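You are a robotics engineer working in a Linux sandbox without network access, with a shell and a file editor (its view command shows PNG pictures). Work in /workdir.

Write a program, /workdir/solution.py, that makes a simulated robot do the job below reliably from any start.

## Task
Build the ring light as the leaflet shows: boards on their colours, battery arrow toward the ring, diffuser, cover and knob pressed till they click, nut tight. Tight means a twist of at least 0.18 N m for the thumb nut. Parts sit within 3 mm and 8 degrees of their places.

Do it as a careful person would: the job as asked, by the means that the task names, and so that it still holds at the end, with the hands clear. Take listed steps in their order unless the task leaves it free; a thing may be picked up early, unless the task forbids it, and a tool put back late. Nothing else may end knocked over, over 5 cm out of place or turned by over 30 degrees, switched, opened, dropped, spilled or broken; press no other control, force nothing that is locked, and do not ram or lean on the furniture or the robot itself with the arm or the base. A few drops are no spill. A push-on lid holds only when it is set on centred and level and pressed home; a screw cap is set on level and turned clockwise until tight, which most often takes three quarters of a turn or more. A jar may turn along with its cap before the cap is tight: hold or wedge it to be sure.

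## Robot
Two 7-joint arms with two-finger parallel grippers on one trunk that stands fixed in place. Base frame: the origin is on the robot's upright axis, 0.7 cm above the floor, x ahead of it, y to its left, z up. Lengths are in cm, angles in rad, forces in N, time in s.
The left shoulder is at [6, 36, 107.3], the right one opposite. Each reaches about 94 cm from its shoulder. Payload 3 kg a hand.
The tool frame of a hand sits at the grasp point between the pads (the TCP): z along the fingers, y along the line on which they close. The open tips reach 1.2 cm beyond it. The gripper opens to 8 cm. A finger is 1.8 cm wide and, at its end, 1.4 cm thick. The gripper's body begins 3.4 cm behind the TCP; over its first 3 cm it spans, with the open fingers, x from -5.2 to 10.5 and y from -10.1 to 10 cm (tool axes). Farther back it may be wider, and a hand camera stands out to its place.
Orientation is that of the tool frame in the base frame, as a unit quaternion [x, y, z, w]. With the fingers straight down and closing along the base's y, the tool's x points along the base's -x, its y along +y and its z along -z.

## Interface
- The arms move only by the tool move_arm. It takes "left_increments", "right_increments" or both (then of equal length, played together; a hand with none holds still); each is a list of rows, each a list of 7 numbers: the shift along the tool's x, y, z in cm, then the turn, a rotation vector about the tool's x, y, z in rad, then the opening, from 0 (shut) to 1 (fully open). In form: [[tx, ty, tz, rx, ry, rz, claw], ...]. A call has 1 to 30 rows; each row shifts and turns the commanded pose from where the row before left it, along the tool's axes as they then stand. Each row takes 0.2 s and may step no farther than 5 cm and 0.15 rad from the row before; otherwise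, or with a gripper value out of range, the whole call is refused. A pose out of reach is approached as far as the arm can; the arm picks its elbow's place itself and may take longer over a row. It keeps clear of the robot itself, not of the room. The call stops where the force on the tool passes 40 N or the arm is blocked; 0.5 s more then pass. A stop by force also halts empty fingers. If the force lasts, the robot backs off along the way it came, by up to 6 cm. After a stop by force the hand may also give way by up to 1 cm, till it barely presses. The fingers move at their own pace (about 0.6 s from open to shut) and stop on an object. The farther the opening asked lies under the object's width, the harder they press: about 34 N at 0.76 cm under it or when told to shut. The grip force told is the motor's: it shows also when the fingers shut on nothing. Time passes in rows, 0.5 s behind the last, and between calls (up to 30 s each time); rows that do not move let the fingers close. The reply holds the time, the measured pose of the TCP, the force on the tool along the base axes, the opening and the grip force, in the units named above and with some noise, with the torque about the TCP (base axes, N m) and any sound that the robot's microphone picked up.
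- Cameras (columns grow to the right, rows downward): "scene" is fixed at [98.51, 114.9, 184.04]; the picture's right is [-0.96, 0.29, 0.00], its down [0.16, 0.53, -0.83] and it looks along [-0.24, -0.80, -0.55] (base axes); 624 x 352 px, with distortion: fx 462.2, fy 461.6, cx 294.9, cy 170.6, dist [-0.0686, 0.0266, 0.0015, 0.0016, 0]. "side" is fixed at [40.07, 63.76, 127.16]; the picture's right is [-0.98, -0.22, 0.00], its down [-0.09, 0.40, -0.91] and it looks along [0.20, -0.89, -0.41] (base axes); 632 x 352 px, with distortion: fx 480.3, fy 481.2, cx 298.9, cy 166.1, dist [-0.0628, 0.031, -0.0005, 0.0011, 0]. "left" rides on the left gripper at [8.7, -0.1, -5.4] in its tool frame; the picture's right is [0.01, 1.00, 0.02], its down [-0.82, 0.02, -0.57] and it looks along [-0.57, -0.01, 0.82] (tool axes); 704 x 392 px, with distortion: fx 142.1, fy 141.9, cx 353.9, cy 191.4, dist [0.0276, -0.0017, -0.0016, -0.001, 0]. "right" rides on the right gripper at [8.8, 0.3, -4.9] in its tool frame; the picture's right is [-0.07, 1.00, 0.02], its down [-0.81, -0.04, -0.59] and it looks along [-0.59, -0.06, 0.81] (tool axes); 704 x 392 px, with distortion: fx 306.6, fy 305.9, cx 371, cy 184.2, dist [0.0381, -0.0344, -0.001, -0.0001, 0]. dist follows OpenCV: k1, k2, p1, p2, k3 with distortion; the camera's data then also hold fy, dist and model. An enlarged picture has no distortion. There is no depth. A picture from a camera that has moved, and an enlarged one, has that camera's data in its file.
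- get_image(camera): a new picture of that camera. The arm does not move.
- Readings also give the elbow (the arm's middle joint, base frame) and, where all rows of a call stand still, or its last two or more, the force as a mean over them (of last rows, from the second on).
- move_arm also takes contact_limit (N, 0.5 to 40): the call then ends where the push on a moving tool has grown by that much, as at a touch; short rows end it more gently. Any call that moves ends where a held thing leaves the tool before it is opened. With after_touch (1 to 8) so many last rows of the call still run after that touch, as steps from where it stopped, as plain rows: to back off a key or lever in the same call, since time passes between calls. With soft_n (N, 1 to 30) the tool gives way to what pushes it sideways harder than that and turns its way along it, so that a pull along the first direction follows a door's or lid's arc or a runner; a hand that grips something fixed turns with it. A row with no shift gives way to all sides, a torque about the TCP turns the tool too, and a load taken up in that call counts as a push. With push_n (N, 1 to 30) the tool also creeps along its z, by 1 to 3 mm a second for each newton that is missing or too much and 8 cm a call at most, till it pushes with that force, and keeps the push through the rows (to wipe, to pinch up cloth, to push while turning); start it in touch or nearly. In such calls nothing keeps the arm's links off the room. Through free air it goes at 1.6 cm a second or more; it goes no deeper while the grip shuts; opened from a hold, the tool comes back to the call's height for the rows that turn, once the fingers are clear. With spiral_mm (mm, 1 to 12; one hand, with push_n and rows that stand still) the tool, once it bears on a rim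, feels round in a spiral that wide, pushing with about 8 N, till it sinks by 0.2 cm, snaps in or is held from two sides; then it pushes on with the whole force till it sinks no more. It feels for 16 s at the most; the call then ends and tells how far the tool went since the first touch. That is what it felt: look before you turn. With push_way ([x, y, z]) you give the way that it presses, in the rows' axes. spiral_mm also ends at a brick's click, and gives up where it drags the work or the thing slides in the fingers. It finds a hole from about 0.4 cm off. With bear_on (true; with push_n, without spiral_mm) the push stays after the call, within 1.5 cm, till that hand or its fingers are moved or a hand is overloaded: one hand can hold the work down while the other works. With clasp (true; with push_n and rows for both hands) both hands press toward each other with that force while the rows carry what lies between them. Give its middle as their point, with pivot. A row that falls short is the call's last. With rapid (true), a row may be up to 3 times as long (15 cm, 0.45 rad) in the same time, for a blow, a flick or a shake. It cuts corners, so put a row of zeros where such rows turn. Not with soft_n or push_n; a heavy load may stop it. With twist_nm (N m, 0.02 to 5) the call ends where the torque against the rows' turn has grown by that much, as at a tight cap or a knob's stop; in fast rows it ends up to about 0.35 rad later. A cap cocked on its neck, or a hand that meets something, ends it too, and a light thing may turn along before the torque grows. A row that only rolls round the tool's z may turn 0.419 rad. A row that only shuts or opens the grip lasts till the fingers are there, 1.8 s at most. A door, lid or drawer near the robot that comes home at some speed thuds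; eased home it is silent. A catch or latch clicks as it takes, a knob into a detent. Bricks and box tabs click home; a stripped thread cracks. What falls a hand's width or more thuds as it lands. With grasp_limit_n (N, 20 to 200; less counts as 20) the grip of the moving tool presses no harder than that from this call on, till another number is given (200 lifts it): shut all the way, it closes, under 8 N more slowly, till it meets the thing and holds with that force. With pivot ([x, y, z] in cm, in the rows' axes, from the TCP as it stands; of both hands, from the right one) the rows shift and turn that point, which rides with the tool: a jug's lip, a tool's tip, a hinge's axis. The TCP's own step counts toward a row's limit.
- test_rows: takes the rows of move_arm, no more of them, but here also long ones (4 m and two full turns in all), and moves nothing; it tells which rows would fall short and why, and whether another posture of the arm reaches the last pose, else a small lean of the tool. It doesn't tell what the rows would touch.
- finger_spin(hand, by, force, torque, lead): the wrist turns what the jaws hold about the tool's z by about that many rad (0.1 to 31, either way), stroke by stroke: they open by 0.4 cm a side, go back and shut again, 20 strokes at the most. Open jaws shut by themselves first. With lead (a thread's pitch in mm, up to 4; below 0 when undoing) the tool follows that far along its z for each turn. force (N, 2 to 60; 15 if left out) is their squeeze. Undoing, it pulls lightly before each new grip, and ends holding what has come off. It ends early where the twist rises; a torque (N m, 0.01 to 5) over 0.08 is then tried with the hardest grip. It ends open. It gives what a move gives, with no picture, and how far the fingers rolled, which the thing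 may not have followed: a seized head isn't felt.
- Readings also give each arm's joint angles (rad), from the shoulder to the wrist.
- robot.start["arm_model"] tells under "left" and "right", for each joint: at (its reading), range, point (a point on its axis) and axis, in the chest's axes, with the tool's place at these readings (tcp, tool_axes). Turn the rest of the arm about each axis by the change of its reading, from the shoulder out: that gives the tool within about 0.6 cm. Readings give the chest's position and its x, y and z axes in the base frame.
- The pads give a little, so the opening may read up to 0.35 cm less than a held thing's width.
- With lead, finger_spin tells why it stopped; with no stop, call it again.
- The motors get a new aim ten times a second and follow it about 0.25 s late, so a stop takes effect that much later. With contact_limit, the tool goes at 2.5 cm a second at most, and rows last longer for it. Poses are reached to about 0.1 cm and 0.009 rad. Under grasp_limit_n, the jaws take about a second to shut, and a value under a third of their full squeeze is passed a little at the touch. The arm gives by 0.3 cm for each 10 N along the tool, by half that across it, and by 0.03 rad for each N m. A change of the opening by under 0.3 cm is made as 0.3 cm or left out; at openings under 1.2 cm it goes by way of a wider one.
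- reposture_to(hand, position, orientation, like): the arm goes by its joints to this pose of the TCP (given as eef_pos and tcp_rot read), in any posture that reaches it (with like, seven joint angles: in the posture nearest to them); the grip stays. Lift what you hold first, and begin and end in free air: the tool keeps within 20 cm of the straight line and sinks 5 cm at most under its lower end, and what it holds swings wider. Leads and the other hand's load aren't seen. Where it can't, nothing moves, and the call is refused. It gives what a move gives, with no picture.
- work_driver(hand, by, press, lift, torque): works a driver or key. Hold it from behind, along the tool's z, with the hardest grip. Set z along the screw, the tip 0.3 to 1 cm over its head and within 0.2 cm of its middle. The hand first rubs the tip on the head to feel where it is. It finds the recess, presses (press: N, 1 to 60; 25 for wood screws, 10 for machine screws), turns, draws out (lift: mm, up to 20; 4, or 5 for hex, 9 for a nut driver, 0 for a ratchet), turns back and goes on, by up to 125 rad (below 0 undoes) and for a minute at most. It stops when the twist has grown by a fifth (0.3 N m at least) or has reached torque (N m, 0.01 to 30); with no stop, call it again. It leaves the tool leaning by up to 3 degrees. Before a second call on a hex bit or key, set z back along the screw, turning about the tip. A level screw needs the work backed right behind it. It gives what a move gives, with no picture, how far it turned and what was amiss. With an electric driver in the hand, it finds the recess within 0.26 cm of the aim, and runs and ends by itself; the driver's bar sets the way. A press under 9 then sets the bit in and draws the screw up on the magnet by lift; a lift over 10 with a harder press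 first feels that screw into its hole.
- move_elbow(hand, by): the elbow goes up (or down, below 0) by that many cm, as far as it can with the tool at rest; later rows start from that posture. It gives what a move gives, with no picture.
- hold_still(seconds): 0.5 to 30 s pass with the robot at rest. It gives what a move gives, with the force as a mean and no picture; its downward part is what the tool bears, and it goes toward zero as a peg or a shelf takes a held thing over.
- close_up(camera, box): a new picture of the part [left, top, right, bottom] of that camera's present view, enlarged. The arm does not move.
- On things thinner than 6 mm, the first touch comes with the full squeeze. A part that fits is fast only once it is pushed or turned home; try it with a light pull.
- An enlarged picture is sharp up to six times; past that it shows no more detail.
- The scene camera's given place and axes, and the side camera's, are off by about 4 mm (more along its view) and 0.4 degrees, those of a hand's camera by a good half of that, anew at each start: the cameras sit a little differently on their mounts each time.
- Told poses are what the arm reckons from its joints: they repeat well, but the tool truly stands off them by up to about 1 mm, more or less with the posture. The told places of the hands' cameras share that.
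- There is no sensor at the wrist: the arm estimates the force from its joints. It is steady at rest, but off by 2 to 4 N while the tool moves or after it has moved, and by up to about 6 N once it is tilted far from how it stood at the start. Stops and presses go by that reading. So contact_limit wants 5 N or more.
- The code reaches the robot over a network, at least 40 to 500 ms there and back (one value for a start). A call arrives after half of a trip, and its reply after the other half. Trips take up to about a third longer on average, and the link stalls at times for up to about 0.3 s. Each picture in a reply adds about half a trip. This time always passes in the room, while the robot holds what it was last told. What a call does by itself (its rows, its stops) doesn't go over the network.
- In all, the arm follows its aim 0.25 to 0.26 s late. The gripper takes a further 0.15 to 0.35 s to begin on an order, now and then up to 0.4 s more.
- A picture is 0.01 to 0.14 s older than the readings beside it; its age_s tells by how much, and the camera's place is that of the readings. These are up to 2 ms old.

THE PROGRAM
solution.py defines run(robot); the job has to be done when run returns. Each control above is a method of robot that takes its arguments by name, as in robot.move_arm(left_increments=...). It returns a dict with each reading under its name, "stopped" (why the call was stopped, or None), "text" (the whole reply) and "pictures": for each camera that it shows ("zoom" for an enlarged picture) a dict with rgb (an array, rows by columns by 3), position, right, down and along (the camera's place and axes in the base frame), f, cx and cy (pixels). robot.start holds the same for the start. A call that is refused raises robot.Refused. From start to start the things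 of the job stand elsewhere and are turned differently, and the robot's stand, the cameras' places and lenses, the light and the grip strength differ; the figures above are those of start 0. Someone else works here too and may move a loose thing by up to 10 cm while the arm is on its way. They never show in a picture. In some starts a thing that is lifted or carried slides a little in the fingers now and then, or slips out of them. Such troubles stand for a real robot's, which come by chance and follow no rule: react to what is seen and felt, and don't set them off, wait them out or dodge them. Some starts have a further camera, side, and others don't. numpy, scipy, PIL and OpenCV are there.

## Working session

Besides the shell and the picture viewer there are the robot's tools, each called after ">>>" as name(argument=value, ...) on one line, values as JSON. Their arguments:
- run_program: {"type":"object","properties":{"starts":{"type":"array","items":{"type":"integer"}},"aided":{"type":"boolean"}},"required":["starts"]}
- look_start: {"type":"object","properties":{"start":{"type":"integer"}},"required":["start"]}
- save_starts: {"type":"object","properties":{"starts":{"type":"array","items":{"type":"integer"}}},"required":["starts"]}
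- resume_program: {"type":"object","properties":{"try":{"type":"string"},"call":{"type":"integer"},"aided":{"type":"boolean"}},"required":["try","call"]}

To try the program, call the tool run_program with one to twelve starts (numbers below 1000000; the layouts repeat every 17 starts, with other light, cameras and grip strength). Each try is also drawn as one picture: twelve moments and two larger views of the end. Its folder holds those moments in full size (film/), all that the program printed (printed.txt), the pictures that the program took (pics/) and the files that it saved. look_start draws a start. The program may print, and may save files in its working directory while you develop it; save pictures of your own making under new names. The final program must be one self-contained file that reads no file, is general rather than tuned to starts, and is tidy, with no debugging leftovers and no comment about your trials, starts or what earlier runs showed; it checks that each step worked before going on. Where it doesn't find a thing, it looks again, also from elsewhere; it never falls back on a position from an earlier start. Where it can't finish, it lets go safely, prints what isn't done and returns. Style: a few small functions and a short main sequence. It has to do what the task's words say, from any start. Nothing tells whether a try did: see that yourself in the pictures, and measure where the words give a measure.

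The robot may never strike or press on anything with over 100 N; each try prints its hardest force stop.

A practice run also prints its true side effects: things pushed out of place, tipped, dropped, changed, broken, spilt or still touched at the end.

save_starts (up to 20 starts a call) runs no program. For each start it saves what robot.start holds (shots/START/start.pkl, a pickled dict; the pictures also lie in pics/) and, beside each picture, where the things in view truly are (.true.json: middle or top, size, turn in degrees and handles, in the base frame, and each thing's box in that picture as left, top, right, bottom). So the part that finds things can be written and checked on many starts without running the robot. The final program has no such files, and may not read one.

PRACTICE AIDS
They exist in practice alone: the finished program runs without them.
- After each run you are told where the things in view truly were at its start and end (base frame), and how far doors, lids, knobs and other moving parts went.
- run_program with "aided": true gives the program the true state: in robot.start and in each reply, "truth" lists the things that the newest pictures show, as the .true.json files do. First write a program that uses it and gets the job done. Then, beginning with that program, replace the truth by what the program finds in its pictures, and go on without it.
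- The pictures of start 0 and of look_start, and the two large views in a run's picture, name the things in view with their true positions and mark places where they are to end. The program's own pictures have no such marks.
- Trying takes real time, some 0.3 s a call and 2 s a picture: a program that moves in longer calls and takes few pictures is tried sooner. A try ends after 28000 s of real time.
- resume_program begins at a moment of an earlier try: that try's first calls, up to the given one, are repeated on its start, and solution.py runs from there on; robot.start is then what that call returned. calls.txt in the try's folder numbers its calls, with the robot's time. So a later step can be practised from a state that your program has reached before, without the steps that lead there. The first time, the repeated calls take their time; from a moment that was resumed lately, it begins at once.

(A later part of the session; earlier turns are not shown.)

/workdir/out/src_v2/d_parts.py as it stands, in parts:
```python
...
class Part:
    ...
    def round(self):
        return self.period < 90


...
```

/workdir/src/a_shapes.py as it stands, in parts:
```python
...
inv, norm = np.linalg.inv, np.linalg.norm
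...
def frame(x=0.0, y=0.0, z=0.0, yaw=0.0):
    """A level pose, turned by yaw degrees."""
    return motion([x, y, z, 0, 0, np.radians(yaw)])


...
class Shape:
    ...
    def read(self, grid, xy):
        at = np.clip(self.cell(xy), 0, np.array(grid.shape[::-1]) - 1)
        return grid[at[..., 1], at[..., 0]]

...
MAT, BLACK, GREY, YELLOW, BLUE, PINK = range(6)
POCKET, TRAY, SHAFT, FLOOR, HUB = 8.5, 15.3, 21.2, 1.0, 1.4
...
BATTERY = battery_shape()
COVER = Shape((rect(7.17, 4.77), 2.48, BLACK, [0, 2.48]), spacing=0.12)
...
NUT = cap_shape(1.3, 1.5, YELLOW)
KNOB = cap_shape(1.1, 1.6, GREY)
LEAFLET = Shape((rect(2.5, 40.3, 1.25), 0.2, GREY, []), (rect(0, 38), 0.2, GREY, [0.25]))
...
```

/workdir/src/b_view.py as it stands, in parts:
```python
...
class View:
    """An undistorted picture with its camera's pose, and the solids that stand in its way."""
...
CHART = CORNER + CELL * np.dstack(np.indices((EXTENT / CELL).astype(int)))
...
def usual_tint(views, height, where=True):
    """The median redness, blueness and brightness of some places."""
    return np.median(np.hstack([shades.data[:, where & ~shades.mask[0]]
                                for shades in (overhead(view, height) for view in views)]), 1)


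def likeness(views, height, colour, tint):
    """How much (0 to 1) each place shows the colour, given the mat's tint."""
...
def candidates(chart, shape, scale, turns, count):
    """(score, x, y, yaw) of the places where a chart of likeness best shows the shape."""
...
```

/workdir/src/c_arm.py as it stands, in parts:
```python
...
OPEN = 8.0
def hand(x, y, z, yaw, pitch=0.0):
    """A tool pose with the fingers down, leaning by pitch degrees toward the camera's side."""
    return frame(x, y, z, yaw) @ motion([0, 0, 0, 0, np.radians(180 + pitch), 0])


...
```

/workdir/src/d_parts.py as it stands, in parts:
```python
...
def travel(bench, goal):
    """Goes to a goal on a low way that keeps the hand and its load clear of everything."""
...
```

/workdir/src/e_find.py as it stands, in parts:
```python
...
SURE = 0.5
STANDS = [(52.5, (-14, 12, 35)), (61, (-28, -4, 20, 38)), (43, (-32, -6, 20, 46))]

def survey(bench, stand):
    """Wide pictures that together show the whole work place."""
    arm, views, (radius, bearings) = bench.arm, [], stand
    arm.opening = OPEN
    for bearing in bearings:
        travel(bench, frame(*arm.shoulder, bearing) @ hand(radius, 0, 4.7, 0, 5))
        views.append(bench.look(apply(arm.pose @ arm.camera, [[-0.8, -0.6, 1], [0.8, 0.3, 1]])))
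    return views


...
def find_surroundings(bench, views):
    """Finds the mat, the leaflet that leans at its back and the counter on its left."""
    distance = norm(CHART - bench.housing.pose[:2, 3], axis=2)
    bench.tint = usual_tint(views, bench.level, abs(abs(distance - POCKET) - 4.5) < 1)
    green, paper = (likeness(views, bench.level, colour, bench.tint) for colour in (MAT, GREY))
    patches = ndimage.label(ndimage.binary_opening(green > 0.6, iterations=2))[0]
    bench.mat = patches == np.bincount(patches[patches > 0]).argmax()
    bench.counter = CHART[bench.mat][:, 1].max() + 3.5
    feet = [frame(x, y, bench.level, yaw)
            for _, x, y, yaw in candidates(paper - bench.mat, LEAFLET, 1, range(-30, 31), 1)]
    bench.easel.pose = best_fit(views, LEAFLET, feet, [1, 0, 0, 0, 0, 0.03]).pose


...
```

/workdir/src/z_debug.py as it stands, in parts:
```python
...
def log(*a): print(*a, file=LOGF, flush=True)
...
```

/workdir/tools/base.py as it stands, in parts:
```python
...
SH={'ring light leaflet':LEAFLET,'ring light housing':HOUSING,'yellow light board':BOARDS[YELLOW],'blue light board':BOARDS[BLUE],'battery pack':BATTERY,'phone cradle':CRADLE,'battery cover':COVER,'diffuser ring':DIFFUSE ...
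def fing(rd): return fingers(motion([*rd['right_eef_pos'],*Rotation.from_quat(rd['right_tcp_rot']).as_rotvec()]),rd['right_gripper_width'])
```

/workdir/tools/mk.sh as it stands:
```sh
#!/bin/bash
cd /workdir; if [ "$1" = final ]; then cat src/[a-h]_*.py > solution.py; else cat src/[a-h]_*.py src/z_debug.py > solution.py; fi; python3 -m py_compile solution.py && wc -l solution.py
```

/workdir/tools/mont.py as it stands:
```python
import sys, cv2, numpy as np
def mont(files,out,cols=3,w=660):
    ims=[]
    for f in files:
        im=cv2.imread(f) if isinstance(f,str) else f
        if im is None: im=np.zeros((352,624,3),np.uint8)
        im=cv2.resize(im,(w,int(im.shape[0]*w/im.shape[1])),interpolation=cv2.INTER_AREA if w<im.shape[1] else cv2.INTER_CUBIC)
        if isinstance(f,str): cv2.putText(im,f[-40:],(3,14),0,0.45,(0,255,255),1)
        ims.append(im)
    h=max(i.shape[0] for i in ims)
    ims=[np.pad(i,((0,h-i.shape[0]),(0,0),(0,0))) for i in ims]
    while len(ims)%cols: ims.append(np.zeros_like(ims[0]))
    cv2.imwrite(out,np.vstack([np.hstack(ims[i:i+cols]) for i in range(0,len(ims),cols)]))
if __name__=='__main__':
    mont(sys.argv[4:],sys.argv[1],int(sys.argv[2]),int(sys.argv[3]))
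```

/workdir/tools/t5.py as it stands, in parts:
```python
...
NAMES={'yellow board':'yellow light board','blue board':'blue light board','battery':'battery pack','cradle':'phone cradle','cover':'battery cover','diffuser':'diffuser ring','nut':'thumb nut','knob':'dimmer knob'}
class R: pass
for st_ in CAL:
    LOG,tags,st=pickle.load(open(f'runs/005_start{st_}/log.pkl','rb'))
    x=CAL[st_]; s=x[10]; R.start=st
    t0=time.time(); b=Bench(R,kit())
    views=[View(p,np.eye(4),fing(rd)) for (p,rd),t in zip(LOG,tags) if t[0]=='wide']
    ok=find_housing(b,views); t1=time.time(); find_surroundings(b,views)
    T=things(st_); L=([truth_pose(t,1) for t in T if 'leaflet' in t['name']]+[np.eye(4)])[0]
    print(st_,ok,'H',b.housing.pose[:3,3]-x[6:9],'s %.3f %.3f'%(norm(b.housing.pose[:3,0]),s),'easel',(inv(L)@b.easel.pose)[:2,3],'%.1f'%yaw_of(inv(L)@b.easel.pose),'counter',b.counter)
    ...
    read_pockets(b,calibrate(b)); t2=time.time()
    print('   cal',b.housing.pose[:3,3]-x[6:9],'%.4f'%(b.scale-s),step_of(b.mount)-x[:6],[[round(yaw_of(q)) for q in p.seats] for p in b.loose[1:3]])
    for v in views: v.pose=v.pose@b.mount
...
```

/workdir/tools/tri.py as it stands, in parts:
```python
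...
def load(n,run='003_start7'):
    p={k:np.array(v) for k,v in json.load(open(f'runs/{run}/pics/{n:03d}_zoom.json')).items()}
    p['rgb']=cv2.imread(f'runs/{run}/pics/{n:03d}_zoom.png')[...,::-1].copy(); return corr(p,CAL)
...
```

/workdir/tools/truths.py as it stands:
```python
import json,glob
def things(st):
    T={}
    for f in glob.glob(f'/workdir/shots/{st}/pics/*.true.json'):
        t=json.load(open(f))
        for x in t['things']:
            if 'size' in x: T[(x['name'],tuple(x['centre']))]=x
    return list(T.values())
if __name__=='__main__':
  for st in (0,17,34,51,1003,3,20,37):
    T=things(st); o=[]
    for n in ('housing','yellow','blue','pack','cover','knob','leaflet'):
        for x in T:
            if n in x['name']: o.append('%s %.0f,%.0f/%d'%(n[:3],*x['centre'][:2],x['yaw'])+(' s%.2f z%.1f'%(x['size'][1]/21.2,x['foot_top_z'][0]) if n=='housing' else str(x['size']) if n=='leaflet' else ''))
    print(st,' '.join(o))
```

```bash
cd /workdir && python3 - <<'E'
s=open('src/e_find.py').read()
s=s.replace('''    feet = [frame(x, y, bench.level, yaw)
            for _, x, y, yaw in candidates(paper - bench.mat, LEAFLET, 1, range(-30, 31), 1)]
''','''    border = paper * ~bench.mat * np.roll(bench.mat, 10, axis=0)
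    feet = [frame(x, y, bench.level, yaw)
            for _, x, y, yaw in candidates(border, LEAFLET, 1, range(-30, 31), 1)]
''')
open('src/e_find.py','w').write(s)
s=open('tools/t5.py').read()
s=s.replace("    print('   cal'","    if 0: print('   cal'").replace("class R: pass","""class R: pass
import base
_c=base.candidates
def cand(ch,sh,*a):
    r=_c(ch,sh,a[0],a[1],4)
    if sh in (LEAFLET,KNOB,NUT,BATTERY,COVER): print('     ',[k for k in SH if SH[k] is sh][0][-6:],[round(float(x[0]),2) for x in r],end='')
    return r[:a[2]]
base.candidates=cand""")
open('tools/t5.py','w').write(s)
E
python3 tools/t5.py
```

```text
      eaflet [0.43, 0.42, 0.42, 0.38]0 True H [ 0.249  0.126 -0.031] s 1.050 1.057 easel [ 85.554 -30.729] -5.5 counter 18.0
      y pack [0.82, 0.64, 0.55, 0.5]       cover [0.61, 0.44, 0.37, 0.29]      mb nut [0.66, 0.33, 0.26, 0.25]      r knob [0.55, 0.54, 0.5, 0.49]   yell 0.1/0/0.98 yell 0.1/0/0.89 blue 0.2/-0/0.97 blue 0.1/-0/0.93 diff 0.1/-2/1.00 batt 0.1/-0/0.88 cove 0.1/-0/0.87 crad 0.1/0/0.89 nut 0.1/-1/0.92 knob 0.2/-5/0.79 t 11.2 2.9 11.2
      eaflet [0.26, 0.23, 0.2, 0.19]1 True H [ 0.261  0.024 -0.166] s 1.025 1.032 easel [61.446  1.701] 3.3 counter 28.75
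      y pack [0.86, 0.59, 0.49, 0.46]       cover [0.5, 0.46, 0.45, 0.4]      mb nut [0.86, 0.59, 0.57, 0.52]      r knob [0.56, 0.55, 0.51, 0.49]   yell 0.2/-0/0.89 yell 0.1/-0/0.84 blue 0.1/-0/0.96 blue 0.1/1/0.92 diffuser NONE batt 0.1/-0/0.84 cove 1.6/1/0.49 crad 0.1/0/0.85 nut 0.1/2/0.94 knob 44.2/-6/0.36 t 10.3 2.8 11.2
      eaflet [0.57, 0.57, 0.49, 0.49]2 True H [-0.192  0.009  0.081] s 1.050 1.066 easel [ 87.576 -23.985] -4.4 counter 21.75
      y pack [0.82, 0.61, 0.54, 0.45]       cover [0.64, 0.46, 0.41, 0.34]      mb nut [0.84, 0.33, 0.23, 0.19]      r knob [0.67, 0.56, 0.47, 0.47]   yell 0.1/0/0.97 yell 0.2/-0/0.96 blue 0.1/-0/0.98 blue 0.1/0/0.90 diff 0.3/-6/1.00 batt 0.2/-0/0.87 cove 0.2/0/0.97 crad 0.1/-0/0.89 nut 0.1/-5/0.90 knob 0.3/3/0.69 t 10.1 2.7 10.9
      eaflet [0.25, 0.25, 0.25, 0.25]3 True H [ 0.621  0.09  -0.547] s 1.100 1.080 easel [ 86.987 -24.473] -3.1 counter 17.5
      y pack [0.82, 0.47, 0.28, 0.27]       cover [0.61, 0.44, 0.36, 0.34]      mb nut [0.9, 0.59, 0.54, 0.53]      r knob [0.66, 0.42, 0.41, 0.35]   yell 0.1/0/0.96 yell 0.1/0/0.85 blue 0.1/-0/0.97 blue 0.0/0/0.91 diff 0.0/4/1.00 batt 0.1/0/0.87 cove 0.1/-0/0.84 crad 0.2/0/0.85 nut 0.1/-4/0.92 knob 0.4/-1/0.76 t 10.0 2.8 10.1
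      eaflet [0.19, 0.19, 0.19, 0.19]4 True H [0.032 0.086 0.066] s 0.950 0.960 easel [ 89.197 -19.981] -2.3 counter 20.5
      y pack [0.79, 0.39, 0.35, 0.34]       cover [0.66, 0.39, 0.38, 0.38]      mb nut [0.85, 0.36, 0.33, 0.31]      r knob [0.66, 0.43, 0.42, 0.39]   yell 0.2/0/0.97 yell 0.1/0/0.92 blue 0.1/0/0.96 blue 0.1/0/0.88 diff 0.1/5/0.99 batt 0.2/-0/0.85 cove 0.1/0/0.96 crad 0.2/-0/0.89 nut 0.2/-5/0.95 knob 0.2/-2/0.61 t 10.3 2.8 10.9
      eaflet [0.62, 0.58, 0.58, 0.58]5 True H [0.024 0.227 0.113] s 0.925 0.922 easel [ 85.544 -25.236] -4.0 counter 22.5
      y pack [0.88, 0.48, 0.47, 0.31]       cover [0.65, 0.45, 0.34, 0.33]      mb nut [0.9, 0.56, 0.49, 0.44]      r knob [0.72, 0.55, 0.49, 0.42]   yell 0.2/-0/0.96 yell 0.1/-0/0.91 blue 0.1/0/0.95 blue 0.1/0/0.91 diff 0.3/-5/0.99 batt 0.1/0/0.87 cove 0.1/-0/0.86 crad 0.1/0/0.87 nut 0.2/-1/0.97 knob 0.2/-2/0.88 t 9.9 2.8 11.5
      eaflet [0.35, 0.35, 0.35, 0.34]6 True H [ 0.09   0.015 -0.361] s 0.975 0.971 easel [ 90.781 -25.258] 2.4 counter 12.75
      y pack [0.87, 0.47, 0.45, 0.45]       cover [0.61, 0.5, 0.45, 0.41]      mb nut [0.58, 0.46, 0.41, 0.33]      r knob [0.72, 0.67, 0.66, 0.61]   yell 0.2/0/0.91 yell 0.2/-1/0.86 blue 0.1/-0/0.97 blue 0.2/0/0.92 diff 0.2/0/1.00 batt 0.1/-1/0.87 cove 0.1/0/0.94 crad 0.1/-0/0.84 nut 0.1/1/0.93 knob 0.3/-1/0.72 t 10.1 2.7 11.2
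      eaflet [0.21, 0.16, 0.16, 0.16]8 True H [-0.19   0.323  0.241] s 0.925 0.934 easel [64.289 -2.2  ] -6.0 counter 25.5
      y pack [0.84, 0.39, 0.35, 0.31]       cover [0.44, 0.43, 0.38, 0.36]      mb nut [0.83, 0.51, 0.49, 0.43]      r knob [0.52, 0.51, 0.49, 0.45]   yell 0.1/0/0.97 yell 0.1/-1/0.91 blue 0.2/0/0.90 blue board NONE diffuser NONE batt 0.2/-0/0.81 cove 55.3/1/0.48 crad 0.1/0/0.87 nut 0.2/1/0.96 knob 74.5/7/0.45 t 10.1 2.8 8.8
      eaflet [0.29, 0.29, 0.29, 0.29]9 True H [-0.233 -0.067  0.266] s 0.975 0.984 easel [ 88.866 -10.763] 3.0 counter 28.0
      y pack [0.85, 0.54, 0.48, 0.48]       cover [0.6, 0.47, 0.44, 0.4]      mb nut [0.87, 0.49, 0.44, 0.44]      r knob [0.76, 0.55, 0.53, 0.5]   yell 0.1/0/0.81 yell 0.2/0/0.76 blue 0.1/0/0.95 blue 0.1/0/0.85 diff 0.1/-3/0.99 batt 0.1/-0/0.80 cove 0.1/0/0.88 crad 0.1/1/0.91 nut 0.1/1/0.95 knob 0.1/5/0.53 t 10.0 2.6 10.8
      eaflet [0.17, 0.16, 0.16, 0.16]10 True H [ 0.177  0.498 -0.353] s 0.950 0.953 easel [63.829  0.744] 2.0 counter 28.5
      y pack [0.85, 0.44, 0.42, 0.39]       cover [0.71, 0.51, 0.41, 0.4]      mb nut [0.75, 0.2, 0.2, 0.2]      r knob [0.46, 0.41, 0.34, 0.31]   yell 0.1/0/0.97 yellow board NONE blue 0.1/-0/0.90 blue 0.1/-0/0.87 diffuser NONE batt 0.1/1/0.84 cove 58.3/11/0.40 crad 0.1/-0/0.89 nut 0.1/6/0.97 knob 77.8/1/0.55 t 7.9 2.5 10.4
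```

```bash
cd /workdir && cat > tools/t4.py <<'E'
from base import *
CAL=pickle.load(open('out/cal.pkl','rb'))
ims=[]
for st_ in (1,8,10):
    LOG,tags,st=pickle.load(open(f'runs/005_start{st_}/log.pkl','rb'))
    x=CAL[st_]
    views=[View(p,np.eye(4),fing(rd)) for (p,rd),t in zip(LOG,tags) if t[0]=='wide']
    d=norm(CHART-x[6:8],axis=2); tint=usual_tint(views,x[8],abs(abs(d-POCKET)-4.5)<1)
    print(st_,tint,usual_tint(views[1:2],x[8]+1,norm(CHART-[x[6]+15,x[7]-5],axis=2)<1.5)-tint)
    ims.append(np.uint8(views[1].rgb[...,::-1]))
    for c in (MAT,GREY): ims.append(cv2.cvtColor(np.uint8(likeness(views,x[8],c,tint)*255),cv2.COLOR_GRAY2BGR))
mont(ims,'out/m.png',3,520)
E
python3 tools/t4.py
```

```text
1 [-0.018 -0.189  5.009] [nan nan nan]
8 [-0.012 -0.222  4.957] [nan nan nan]
10 [-0.023 -0.209  5.021] [nan nan nan]
numpy/_core/fromnumeric.py:3860: RuntimeWarning: Mean of empty slice.
  return _methods._mean(a, axis=axis, dtype=dtype,
numpy/_core/_methods.py:136: RuntimeWarning: invalid value encountered in divide
  ret = um.true_divide(
```

View /workdir/out/m.png

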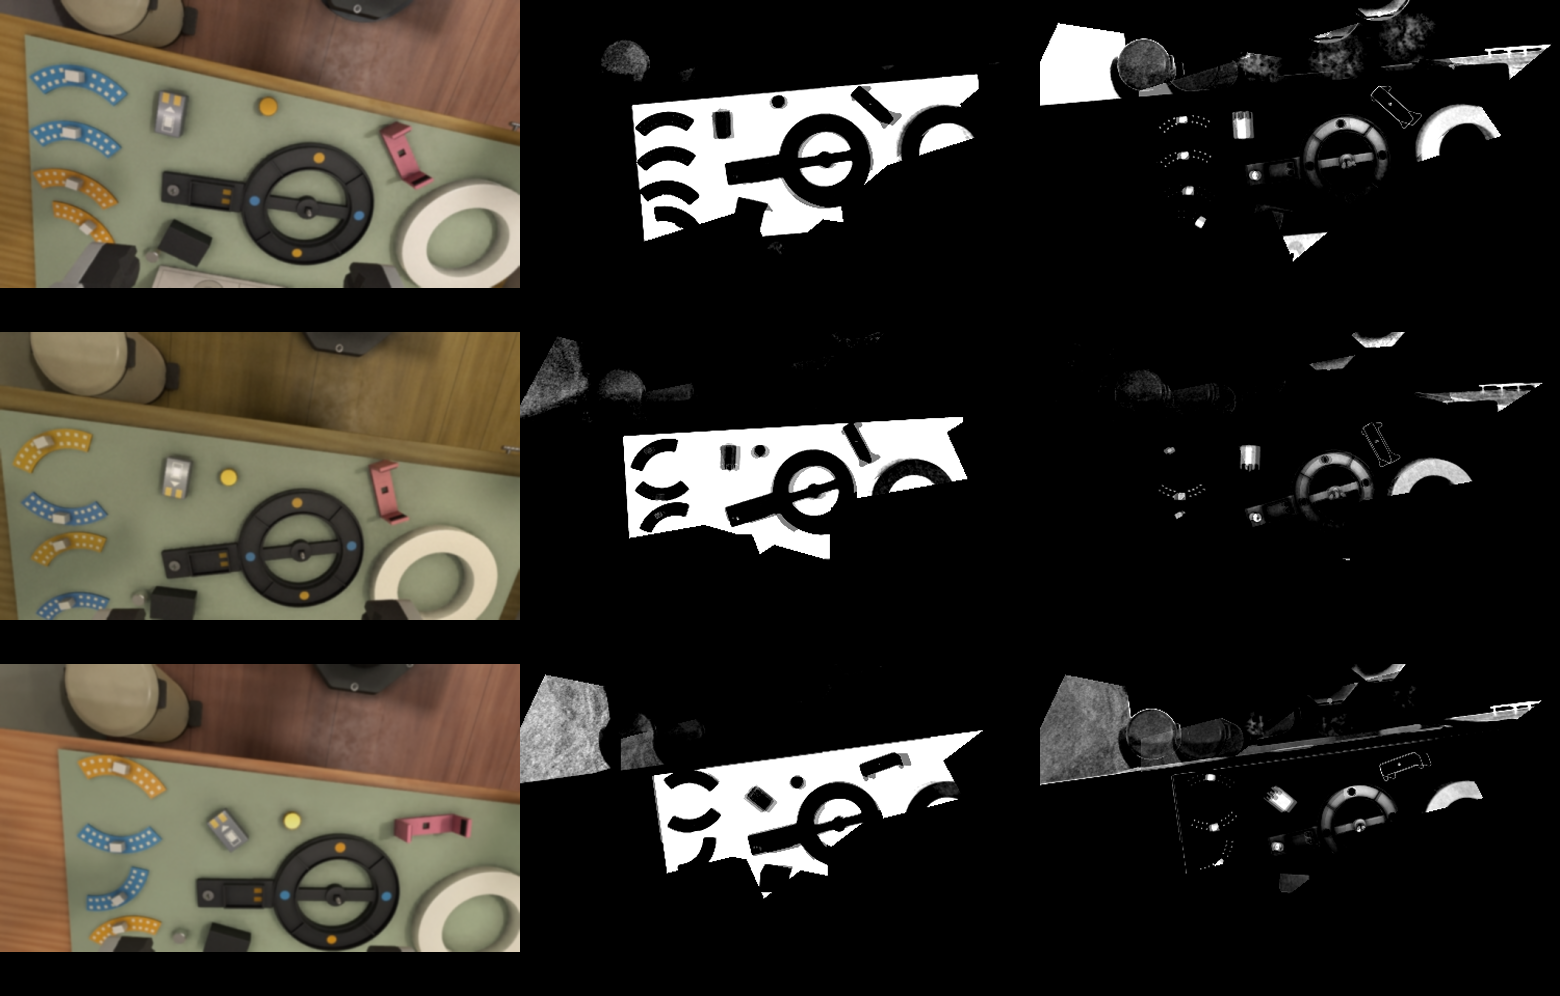

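```bash
cd /workdir && python3 - <<'E'
s=open('src/e_find.py').read()
s=s.replace('''STANDS = [(52.5, (-14, 12, 35)), (61, (-28, -4, 20, 38)), (43, (-32, -6, 20, 46))]''','''STANDS = (0, -18, 12)''')
s=s.replace('''    """Wide pictures that together show the whole work place."""
    arm, views, (radius, bearings) = bench.arm, [], stand
    arm.opening = OPEN
    for bearing in bearings:
        travel(bench, frame(*arm.shoulder, bearing) @ hand(radius, 0, 4.7, 0, 5))
''','''    """Wide pictures of the whole work place, from stations turned about the shoulder by stand."""
    arm, views = bench.arm, []
    arm.opening = OPEN
    for bearing, pitch in ((-12, 14), (28, 14), (32, 0), (10, 0), (-14, 0)):
        travel(bench, frame(*arm.shoulder, stand + bearing) @ hand(60 - 0.3 * pitch, 0, 5, 0, pitch))
''')
open('src/e_find.py','w').write(s)
E
tools/mk.sh
```

```text
1271 solution.py
```

>>> run_program(starts=[1,2,4,5], aided=true)

```text
start 1: the program ran to its end; ended at 604 s after 402 calls; force stops 0; side effects: none; picture: runs/018_start1/film.png
truly, at the start (base frame, cm): ring light housing middle [73.9, -18.3, 76.6], turned -81.0 degrees; yellow light board middle [88.2, -46.5, 75.8], turned 59.0 degrees; blue light board middle [64.3, -50.4, 75.8], turned 98.0 degrees; yellow light board middle [80.9, -49.1, 75.8], turned 85.0 degrees; blue light board middle [72.6, -50.1, 75.8], turned 96.0 degrees; battery pack middle [64.4, -36.4, 76.0], turned 4.0 degrees; phone cradle middle [59.7, -1.2, 77.0], turned -42.0 degrees; battery cover middle [85.3, -29.6, 76.2], turned 77.0 degrees; diffuser ring middle [70.6, 15.7, 76.0], turned 95.0 degrees; thumb nut middle [59.1, -23.2, 75.7], turned -12.0 degrees; dimmer knob middle [89.7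, -34.5, 75.7], turned -24.0 degrees
truly, at the end (base frame, cm): ring light housing middle [73.9, -18.3, 76.6], turned -81.0 degrees; yellow light board middle [80.6, -10.7, 76.8], turned -81.0 degrees; blue light board middle [74.1, -19.6, 76.8], turned -171.0 degrees; yellow light board middle [65.2, -13.1, 76.8], turned 99.0 degrees; blue light board middle [71.6, -4.1, 76.8], turned 9.0 degrees; battery pack middle [75.3, -27.5, 77.3], turned -81.0 degrees; phone cradle middle [59.7, -1.2, 77.0], turned -42.0 degrees; battery cover middle [85.3, -29.6, 76.2], turned 77.0 degrees; diffuser ring middle [72.9, -11.9, 77.1], turned 89.0 degrees; thumb nut middle [59.1, -23.2, 75.7], turned -12.0 degrees; dimmer knob middle [89.7, -34.5, 75.7], turned -24.0 degrees; green backdrop board middle [82.5, -14.4, 74.5], turned -85.0 degrees; ring light leaflet middle [98.9, -12.9, 87.2], turned -85.0 degrees; pair of orange shorts middle [65.3, 49.0, 93.9], its own corners (two of the hem, then the upper outer ends) [[61.0, 49.7, 90.7], [62.5, 37.8, 90.7], [73.4, 37.8, 91.0], [74.7, 52.0, 90.8]], the middle of its top edge [68.1, 41.5, 90.7], 18% lying open
battery: the battery is no longer where it was
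ution.py", line 1246, in <lambda>
    wrapf('seat_taken', None, lambda r, b, p: '  seat_taken %s %s' % (r, ps(min((inv(b.housing.pose@s)@p.pose for s in p.seats), key=lambda o: norm(o[:3, 3])))))
                                                                            ~~~^^^^^^^^^^^^^^^^^^^^^^^^^^^^^^^^^^^^^^^^^^^^^^^^^^^^^^^^^^^^^^^^^^^^^^^^^^^^^^^
ValueError: min() iterable argument is empty

start 2: the program ran to its end; ended at 544 s after 373 calls; force stops 0; side effects: none; picture: runs/018_start2/film.png
truly, at the start (base frame, cm): ring light housing middle [72.5, -24.4, 76.4], turned -100.0 degrees; yellow light board middle [67.4, -51.8, 75.5], turned -113.0 degrees; blue light board middle [58.5, -51.1, 75.5], turned 81.0 degrees; yellow light board middle [73.6, -53.3, 75.5], turned 73.0 degrees; blue light board middle [82.3, -53.0, 75.5], turned 113.0 degrees; battery pack middle [59.7, -39.1, 75.7], turned -80.0 degrees; phone cradle middle [61.9, -4.1, 76.8], turned -149.0 degrees; battery cover middle [83.2, -35.3, 76.0], turned 84.0 degrees; diffuser ring middle [76.6, 7.1, 75.8], turned 16.0 degrees; thumb nut middle [60.7, -27.2, 75.4], turned 35.0 degrees; dimmer knob middle [81.3, -43.0, 75.5], turned 87.0 degrees; pair of orange shorts middle [74.0, 39.7, 93.6], its own corners (two of the hem, then the upper outer ends) [[70.0, 41.1, 90.4], [69.4, 29.1, 90.4], [80.2, 27.3, 90.7], [83.8, 41.1, 90.5]], the middle of its top edge [75.6, 31.8, 90.4], 18% lying open
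truly, at the end (base frame, cm): ring light housing middle [72.5, -24.4, 76.4], turned -100.0 degrees; yellow light board middle [81.5, -19.1, 76.6], turned -100.0 degrees; blue light board middle [72.2, -25.7, 76.6], turned 170.0 degrees; yellow light board middle [65.8, -16.4, 76.6], turned 80.0 degrees; blue light board middle [75.1, -9.8, 76.6], turned -10.0 degrees; battery pack middle [70.8, -33.9, 76.8], turned -99.0 degrees; phone cradle middle [61.9, -4.1, 76.8], turned -149.0 degrees; battery cover middle [83.2, -35.3, 76.0], turned 84.0 degrees; diffuser ring middle [73.7, -17.8, 76.9], turned 11.0 degrees; thumb nut middle [60.7, -27.2, 75.4], turned 35.0 degrees; dimmer knob middle [81.3, -43.0, 75.5], turned 87.0 degrees; ring light leaflet middle [97.5, -23.8, 87.8], turned -95.0 degrees; green backdrop board middle [81.3, -22.5, 74.2], turned -95.0 degrees; pair of orange shorts middle [74.0, 39.7, 93.6], its own corners (two of the hem, then the upper outer ends) [[70.0, 41.1, 90.4], [69.4, 29.1, 90.4], [80.2, 27.3, 90.7], [83.8, 41.1, 90.5]], the middle of its top edge [75.6, 31.8, 90.4], 18% lying open
ution.py", line 1246, in <lambda>
    wrapf('seat_taken', None, lambda r, b, p: '  seat_taken %s %s' % (r, ps(min((inv(b.housing.pose@s)@p.pose for s in p.seats), key=lambda o: norm(o[:3, 3])))))
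                                                                            ~~~^^^^^^^^^^^^^^^^^^^^^^^^^^^^^^^^^^^^^^^^^^^^^^^^^^^^^^^^^^^^^^^^^^^^^^^^^^^^^^^
ValueError: min() iterable argument is empty

start 4: the program ran to its end; ended at 459 s after 330 calls; force stops 0; side effects: none; picture: runs/018_start4/film.png
truly, at the start (base frame, cm): ring light housing middle [72.1, -26.2, 76.3], turned -85.0 degrees; yellow light board middle [65.6, -56.7, 75.6], turned 118.0 degrees; blue light board middle [58.3, -56.8, 75.6], turned -37.0 degrees; yellow light board middle [72.9, -57.0, 75.6], turned 92.0 degrees; blue light board middle [82.1, -57.3, 75.6], turned 79.0 degrees; battery pack middle [60.4, -42.8, 75.8], turned -153.0 degrees; phone cradle middle [60.1, -10.1, 76.7], turned 179.0 degrees; battery cover middle [81.9, -39.6, 76.0], turned 69.0 degrees; diffuser ring middle [74.1, 4.7, 75.8], turned -10.0 degrees; thumb nut middle [59.8, -32.6, 75.5], turned 180.0 degrees; dimmer knob middle [82.0, -47.2, 75.5], turned -103.0 degrees
truly, at the end (base frame, cm): ring light housing middle [72.0, -26.2, 76.3], turned -85.0 degrees; yellow light board middle [64.3, -20.8, 76.5], turned 95.0 degrees; blue light board middle [70.8, -12.9, 76.5], turned 5.0 degrees; yellow light board middle [78.6, -19.6, 76.5], turned -86.0 degrees; blue light board middle [72.0, -27.3, 76.5], turned -175.0 degrees; battery pack middle [72.7, -34.8, 77.0], turned -85.0 degrees; phone cradle middle [60.1, -10.1, 76.7], turned 179.0 degrees; battery cover middle [81.9, -39.6, 76.0], turned 69.0 degrees; diffuser ring middle [71.5, -20.2, 76.8], turned -14.0 degrees; thumb nut middle [59.8, -32.6, 75.5], turned 180.0 degrees; dimmer knob middle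 [82.0, -47.2, 75.5], turned -103.0 degrees; green backdrop board middle [81.3, -24.9, 74.3], turned -92.0 degrees; ring light leaflet middle [98.1, -25.6, 87.5], turned -92.0 degrees; pair of orange shorts middle [72.6, 40.2, 93.7], its own corners (two of the hem, then the upper outer ends) [[68.5, 41.4, 90.5], [68.4, 29.5, 90.5], [79.1, 28.0, 90.8], [82.4, 42.0, 90.6]], the middle of its top edge [74.4, 32.4, 90.5], 18% lying open
ution.py", line 1246, in <lambda>
    wrapf('seat_taken', None, lambda r, b, p: '  seat_taken %s %s' % (r, ps(min((inv(b.housing.pose@s)@p.pose for s in p.seats), key=lambda o: norm(o[:3, 3])))))
                                                                            ~~~^^^^^^^^^^^^^^^^^^^^^^^^^^^^^^^^^^^^^^^^^^^^^^^^^^^^^^^^^^^^^^^^^^^^^^^^^^^^^^^
ValueError: min() iterable argument is empty

start 5: the program ran to its end; ended at 676 s after 358 calls; force stops 0; side effects: none; picture: runs/018_start5/film.png
truly, at the start (base frame, cm): ring light housing middle [70.4, -27.7, 76.4], turned -91.0 degrees; yellow light board middle [64.7, -56.7, 75.7], turned -85.0 degrees; blue light board middle [54.4, -55.4, 75.7], turned 76.0 degrees; yellow light board middle [71.9, -55.5, 75.7], turned -80.0 degrees; blue light board middle [79.4, -55.8, 75.7], turned -54.0 degrees; battery pack middle [59.3, -39.1, 75.8], turned -132.0 degrees; phone cradle middle [60.0, -5.2, 76.7], turned -153.0 degrees; battery cover middle [80.9, -38.2, 76.0], turned 86.0 degrees; diffuser ring middle [72.9, 7.2, 75.9], turned -100.0 degrees; thumb nut middle [56.8, -28.6, 75.6], turned -74.0 degrees; dimmer knob middle [81.3, -45.7, 75.6], turned 72.0 degrees; pair of orange shorts middle [72.3, 40.0, 93.8], its own corners (two of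 the hem, then the upper outer ends) [[68.2, 41.3, 90.6], [67.9, 29.3, 90.6], [78.6, 27.7, 90.9], [82.0, 41.6, 90.7]], the middle of its top edge [74.0, 32.2, 90.6], 18% lying open
truly, at the end (base frame, cm): ring light housing middle [70.3, -27.6, 76.4], turned -91.0 degrees; yellow light board middle [77.5, -21.9, 76.6], turned -91.0 degrees; blue light board middle [70.3, -28.7, 76.6], turned 179.0 degrees; yellow light board middle [63.4, -21.7, 76.6], turned 89.0 degrees; blue light board middle [70.6, -14.8, 76.6], turned -1.0 degrees; battery pack middle [70.2, -35.9, 76.8], turned -91.0 degrees; phone cradle middle [60.0, -5.2, 76.7], turned -153.0 degrees; battery cover middle [80.9, -38.2, 76.0], turned 86.0 degrees; diffuser ring middle [70.5, -21.8, 76.8], turned -95.0 degrees; thumb nut middle [56.8, -28.6, 75.6], turned -74.0 degrees; dimmer knob middle [81.4, -45.7, 75.6], turned 72.0 degrees; ring light leaflet middle [94.7, -25.7, 87.8], turned -94.0 degrees; green backdrop board middle [79.1, -24.6, 74.4], turned -94.0 degrees; pair of orange shorts middle [72.3, 40.0, 93.8], its own corners (two of the hem, then the upper outer ends) [[68.2, 41.3, 90.6], [67.9, 29.3, 90.6], [78.6, 27.7, 90.9], [82.0, 41.6, 90.7]], the middle of its top edge [74.0, 32.2, 90.6], 18% lying open
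truly, parts that move: top sink unit drawer slides from 0 (shut) to 475 (open) mm: 0 at the start, 0 to 0 on the way, 0 at the end
blue board: the blue board is no longer where it was
ution.py", line 1246, in <lambda>
    wrapf('seat_taken', None, lambda r, b, p: '  seat_taken %s %s' % (r, ps(min((inv(b.housing.pose@s)@p.pose for s in p.seats), key=lambda o: norm(o[:3, 3])))))
                                                                            ~~~^^^^^^^^^^^^^^^^^^^^^^^^^^^^^^^^^^^^^^^^^^^^^^^^^^^^^^^^^^^^^^^^^^^^^^^^^^^^^^^
ValueError: min() iterable argument is empty
```

```bash
cd /workdir; grep -v "calibrate" runs/018_start1/log.txt | cut -c1-190 | awk '/^== /{n++} n<=1 || n>=5' | head -130
```

```text
  survey 0 call 1 t=0 real 2
  housing [73.30 -11.64 74.42 y-81.3 t0.0] level 74.69
      fit 1 find_surroundings v5 dof2 q1.00 n952 mm [-2.1  0.  -0. ] deg [0.  0.  0.1]
  easel [90.79 -13.77 74.69 y5.1 t0.0] counter 31.8 tint [-0.02 -0.19  4.97]
  cal [72.85 -11.85 74.87 y-81.3 t0.0] s 1.0331 mount [-0.1889, -0.2175, -0.1739, -0.0001, 0.004, -0.0028]
  stock yellow[79.88 -48.89 75.05 y174.8 t0.0] yellow[87.28 -45.88 75.07 y148.9 t0.0] blue b[63.34 -50.47 74.99 y-172.4 t0.0] blue b[71.65 -50.09 75.00 y-173.5 t0.0] diffus[70.48 15.70 74.94
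== yellow board call 21 t=57 real 115
      fit 17 examine v2 dof4 q1.00 n552 mm [-0.2  0.6 -1.4] deg [-0.   0.  -0.2]
      fit 18 examine v2 dof4 q0.23 n552 mm [ 0.3 -0.5 -1.9] deg [ 0.  -0.  -0.1]
  examine yellow board [79.88 -48.89 75.05 y174.8 t0.0] -> True [79.89 -48.95 74.91 y174.6 t0.0] call 26 t=88 real 136
  seat_taken None [-7.19 -36.53 -0.96 y165.9 t0.0]
  pick yellow board pitch -0 w 1.86 open 3.06 h 1.77 twist -40 stretch 66.9 call 26 t=88 real 136
      fit 19 track v1 dof3 q0.99 n269 mm [0.1 0.2 0. ] deg [0. 0. 0.]
      fit 20 track v1 dof4 q0.99 n269 mm [0.2 0.  0.3] deg [0. 0. 0.]
      fit 21 track v1 dof3 q0.88 n223 mm [ 1.1  0.1 -0. ] deg [ 0.  -0.  -0.1]
      fit 22 track v2 dof4 q0.86 n489 mm [-1.6 -0.1 -1. ] deg [0.  0.  0.1]
    settle 6 [-0.03  0.48 -0.94]
    move [] ['contact_limit'] 1 F [ 1.4 -0.5 -0.2] tcp [ 79.89 -49.01  76.7 ] tw -40 Mz 0.05 w 3.10 
      fit 23 track v1 dof3 q0.78 n195 mm [-0.2 -0.4  0. ] deg [-0.   0.  -0.7]
      fit 24 track v1 dof3 q0.78 n196 mm [ 0. -0.  0.] deg [-0.  0. -0.]
  picked w 1.76 F 40
  set_in twist -57 stretch 54.3 call 39 t=102 real 149
      fit 25 check_grip v1 dof0 q0.67 n196 mm [-0.  0. -0.] deg [-0. -0.  0.]
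      fit 26 check_grip v1 dof4 q0.83 n199 mm [ 1.  -0.5 -1.2] deg [ 0.  -0.1 -0. ]
      fit 27 track v1 dof3 q0.78 n344 mm [0.2 0.3 0. ] deg [ 0.   0.  -0.1]
      fit 28 track v1 dof4 q0.75 n341 mm [ 0.3 -0.   0.5] deg [-0.  0.  0.]
      fit 29 check_grip v1 dof0 q0.88 n197 mm [-0.  0. -0.] deg [ 0. -0. -0.]
      fit 30 check_grip v1 dof4 q0.91 n197 mm [-0.2  0.1  0. ] deg [ 0.  -0.2 -0. ]
      fit 31 track v1 dof3 q0.68 n370 mm [-0.2  0.1 -0. ] deg [-0.  0.  0.]
      fit 32 track v2 dof4 q0.71 n716 mm [ 0.1 -0.1 -0. ] deg [ 0.  0. -0.]
    settle 6 [-0.37 -0.34 -0.07]
    bear [8] [] 8 F [-4.9 -3.   7.8] rel [-0.07 -0.01 0.03 y-0.1 t0.1] 
    ease [] [] 1 F [ 0.5 -0.4  1.9] rel [-0.03 0.01 0.03 y-0.0 t0.2] 
      fit 33 examine v2 dof4 q0.83 n2216 mm [-0.5  0.4 -0.5] deg [-0.  -0.   0.1]
      fit 34 examine v2 dof4 q0.71 n2027 mm [ 0.5 -0.4 -0.5] deg [0.  0.  0.1]
  examine housing [72.82 -11.89 74.93 y-81.4 t0.0] -> True [72.85 -11.84 74.88 y-81.3 t0.0] call 69 t=136 real 203
      fit 35 examine v2 dof4 q1.00 n552 mm [-0.1  0.3 -0.1] deg [-0.   0.   0.5]
      fit 36 examine v2 dof4 q0.26 n509 mm [ 0.3 -0.2 -1. ] deg [ 0.  -0.   0.6]
  examine yellow board [64.16 -13.22 75.99 y-171.4 t0.2] -> True [64.18 -13.24 75.98 y-170.8 t0.2] call 73 t=144 real 211
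  seat_taken 0 [-0.00 0.07 0.07 y0.5 t0.2]
== diffuser call 252 t=394 real 508
      fit 109 examine v2 dof3 q0.97 n1080 mm [ 0.3 -0.1 -1. ] deg [ 0.  0. -0.]
  examine diffuser [70.48 15.70 74.94 y0.0 t0.0] -> True [70.51 15.69 74.84 y-0.0 t0.0] call 256 t=402 real 515
  seat_taken None [-26.67 1.87 -0.99 y81.2 t0.0]
  pick diffuser pitch -0 w 4.34 open 5.54 h 1.72 twist 19 stretch 66.7 call 256 t=402 real 516
      fit 110 track v1 dof2 q0.99 n364 mm [ 0.7 -0.6  0. ] deg [ 0. -0.  0.]
      fit 111 track v1 dof3 q0.99 n364 mm [-0.1 -0.2  0.3] deg [0. 0. 0.]
      fit 112 track v1 dof2 q0.88 n261 mm [ 0.2 -0.9 -0. ] deg [-0. -0. -0.]
      fit 113 track v2 dof3 q0.96 n626 mm [-0.1  0.9 -0.2] deg [ 0. -0.  0.]
    settle 6 [-0.22  0.32  0.13]
    move [] ['contact_limit'] 1 F [-1.8 -0.7  4.8] tcp [62.11 13.27 76.56] tw 19 Mz 0.01 w 5.49 
      fit 114 track v1 dof2 q0.87 n206 mm [-0.5 -0.1  0. ] deg [ 0. -0. -0.]
      fit 115 track v1 dof2 q0.87 n203 mm [-0. -0.  0.] deg [ 0. -0.  0.]
  picked w 4.27 F 40
  set_in twist 32 stretch 54.5 call 269 t=415 real 533
      fit 116 check_grip v1 dof0 q0.48 n196 mm [0. 0. 0.] deg [-0.  0.  0.]
      fit 117 check_grip v1 dof4 q0.90 n200 mm [-0.1 -0.4  1.1] deg [ 0.  -0.5  0. ]
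      fit 118 track v1 dof3 q0.54 n302 mm [1.5 0.9 0. ] deg [-0.  -0.   1.3]
      fit 119 track v1 dof4 q0.63 n307 mm [-0.7 -1.4  0.6] deg [ 0.   0.  -0.2]
      fit 120 check_grip v1 dof0 q0.43 n207 mm [-0.  0. -0.] deg [ 0. -0. -0.]
      fit 121 check_grip v1 dof4 q0.95 n201 mm [ 0.1  0.1 -0.9] deg [ 0. -0.  0.]
      fit 122 track v1 dof3 q0.62 n284 mm [0. 0. 0.] deg [ 0.  -0.  -0.4]
      fit 123 track v2 dof4 q0.63 n587 mm [-0.1 -0.   0.1] deg [ 0.  -0.   0.1]
    settle 6 [-0.06 -0.14  0.85]
    bear [8] [] 8 F [-3.2 -2.4  7. ] rel [0.07 0.06 0.06 y-0.1 t0.4] 
    ease [] [] 2 F [ 0.5 -1.3  2. ] rel [0.03 0.00 0.03 y0.0 t0.3] 
      fit 124 examine v2 dof4 q0.88 n1120 mm [-0.9  0.1  0.2] deg [ 0.   0.  -1.1]
      fit 125 examine v2 dof4 q0.49 n931 mm [0.2 0.6 1.7] deg [-0.  -0.  -0.9]
  examine housing [72.89 -11.90 74.90 y-80.3 t0.0] -> True [72.89 -11.81 74.92 y-81.5 t0.0] call 301 t=452 real 608
      fit 126 examine v2 dof3 q0.96 n1080 mm [-0.8  0.1  0.5] deg [-0.  0. -0.]
  examine diffuser [72.92 -11.90 75.97 y-5.3 t0.3] -> True [72.84 -11.89 76.02 y-5.3 t0.3] call 305 t=460 real 616
  seat_taken 0 [0.06 -0.05 0.06 y76.2 t0.3]
  press_home call 305 t=460 real 616
    settle 6 [-0.45  0.18 -0.52]
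    bear [12] [] 5 F [-2.7  0.1 11.6] tcp [72.23 -7.47 79.47] tw 30 Mz -0.02 w 7.96 
    bear [18] [] 2 F [-5.5 -1.3 17.2] tcp [72.24 -7.47 79.46] tw 30 Mz 0.00 w 7.96 
    bear [24] [] 2 F [-8.3 -2.7 22.8] tcp [72.24 -7.47 79.44] tw 30 Mz -0.01 w 7.96 
    move [] [] 1 F [-6.9 -3.  26.1] tcp [72.17 -7.51 79.43] tw 30 Mz 0.07 w 7.96 heard: snap
    bear [29] [] 2 F [-6.7 -2.7 28.3] tcp [72.17 -7.51 79.43] tw 30 Mz 0.06 w 7.96 
    ease [] [] 4 F [-1.   1.6  1.3] tcp [71.98 -7.49 79.45] tw 30 Mz 0.04 w 7.97 
== battery call 329 t=482 real 680
      fit 127 examine v2 dof4 q0.92 n736 mm [-0.4 -0.3 -0.9] deg [ 0.  -0.  -0.1]
      fit 128 examine v2 dof4 q0.40 n736 mm [ 0.1 -0.  -1.3] deg [ 0.   0.  -0.7]
  examine battery [64.42 -36.32 74.93 y3.9 t0.0] -> True [64.39 -36.36 74.85 y3.8 t0.0] call 333 t=490 real 688
  seat_taken None [6.98 -11.67 -1.07 y85.2 t0.0]
  pick battery pitch -0 w 3.72 open 4.92 h 2.34 twist -41 stretch 50.5 call 333 t=490 real 688
      fit 129 track v1 dof3 q0.01 n328 mm [0.8 0.1 0. ] deg [ 0.   0.  -0.1]
  TROUBLE in track the battery is no longer where it was
  TROUBLE in pick the battery is no longer where it was
  free_hand w 4.97 call 335 t=494 real 694
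      fit 130 examine v2 dof4 q0.95 n2216 mm [ 0.1 -0.6 -0.5] deg [-0.   0.   0.3]
      fit 131 examine v2 dof4 q0.89 n2088 mm [-0.1  0.6 -0.5] deg [ 0.  -0.  -0.1]
  examine housing [72.89 -11.81 74.92 y-81.5 t0.0] -> True [72.83 -11.83 74.87 y-81.2 t0.0] call 341 t=504 real 703
      fit 132 examine v2 dof4 q0.05 n736 mm [-12.9 -17.8   6.1] deg [-0.  -0.  -7.2]
      fit 133 examine v2 dof4 q0.04 n736 mm [ 0.9 11.2  0.5] deg [-0.   0.   0.8]
      fit 134 examine v2 dof6 q0.42 n737 mm [-14.3 -21.4  10. ] deg [ 59.7  10.5 -16.4]
      fit 135 examine v2 dof6 q0.42 n736 mm [17.5 19.3 13.9] deg [-59.2 -13.1 -20.7]
      fit 136 examine v2 dof6 q0.44 n596 mm [ -2.9 -29.2  -2.1] deg [33.4 -5.5  9. ]
  examine battery [64.39 -36.36 74.85 y3.8 t0.0] -> False [64.39 -36.36 74.85 y3.8 t0.0] call 345 t=512 real 715
  survey 0 call 345 t=512 real 715
  stock batter[62.60 -42.25 74.87 y4.5 t0.0] cover[85.22 -29.49 74.93 y77.2 t0.0] cradle[59.64 -1.17 74.87 y138.2 t0.0] nut[59.09 -23.13 74.93 y5.0 t0.0] knob[89.38 -34.36 75.12 y0.0 t0.0]
      fit 137 examine v2 dof4 q0.93 n736 mm [ 0.7 -0.5  0.2] deg [ 0.  -0.  -0.4]
      fit 138 examine v2 dof4 q0.42 n736 mm [-0.6  0.4  0.6] deg [ 0.  -0.  -0.5]
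  examine battery [62.50 -42.25 74.87 y5.0 t0.0] -> True [62.57 -42.29 74.89 y4.6 t0.0] call 359 t=544 real 748
  seat_taken None [12.32 -14.32 -0.97 y85.8 t0.0]
  pick battery pitch -0 w 3.72 open 4.92 h 2.34 twist -34 stretch 49.0 call 359 t=544 real 748
      fit 139 track v1 dof3 q0.88 n328 mm [-0.3 -0.1  0. ] deg [ 0. -0. -0.]
      fit 140 track v1 dof4 q0.91 n328 mm [-0.4 -0.   0.6] deg [0. 0. 0.]
      fit 141 track v1 dof3 q0.93 n328 mm [-0.8 -0.4 -0. ] deg [-0.  0. -0.]
      fit 142 track v2 dof4 q0.86 n656 mm [ 1.3  0.2 -0.9] deg [-0.  -0.  -0.1]
    settle 3 [0.11 0.07 0.36]
    move [] ['contact_limit'] 1 F [-0.3  2.1 -1.5] tcp [ 62.54 -42.31  77.19] tw -34 Mz -0.11 w 4.97 
      fit 143 track v1 dof3 q0.92 n297 mm [0.4 0.2 0. ] deg [ 0.  -0.   0.2]
      fit 144 track v1 dof3 q0.92 n298 mm [ 0. -0.  0.] deg [ 0. -0.  0.]
  picked w 3.65 F 40
  set_in twist -133 stretch 61.5 call 369 t=555 real 764
      fit 145 check_grip v1 dof0 q0.59 n297 mm [ 0. -0.  0.] deg [ 0.  0. -0.]
      fit 146 check_grip v1 dof4 q0.96 n297 mm [ 0.5 -0.4  0.1] deg [-0.  -0.2 -0. ]
      fit 147 track v1 dof3 q0.95 n153 mm [-0.9  0.  -0. ] deg [ 0.  -0.  -0.1]
      fit 148 track v1 dof4 q0.94 n153 mm [ 0.4 -0.  -0.7] deg [-0. -0.  0.]
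      fit 149 check_grip v1 dof0 q0.81 n296 mm [-0.  0. -0.] deg [-0. -0.  0.]
      fit 150 check_grip v1 dof4 q0.96 n296 mm [ 0.2  0.4 -0.3] deg [-0.  -0.1  0. ]
      fit 151 track v1 dof3 q0.95 n135 mm [-0.4  0.2 -0. ] deg [-0. -0.  0.]
      fit 152 track v2 dof4 q0.94 n288 mm [ 0.6 -0.2 -0.6] deg [ 0.  0. -0.]
    settle 2 [-0.11  0.15  0.28]
    bear [8] [] 6 F [-5.5  0.2  7.3] rel [0.02 0.07 0.41 y-0.0 t0.2] 
    ease [] [] 2 F [0.5 1.1 0.7] rel [0.01 0.07 0.40 y-0.0 t0.3] 
      fit 153 examine v2 dof4 q0.94 n2092 mm [ 0.1 -0.2  1.3] deg [0. 0. 0.]
      fit 154 examine v2 dof4 q0.89 n2087 mm [-0.1  0.2  1.3] deg [-0.  -0.   0.6]
  examine housing [72.86 -11.80 74.73 y-81.3 t0.0] -> True [72.84 -11.82 74.86 y-81.3 t0.0] call 394 t=584 real 826
```

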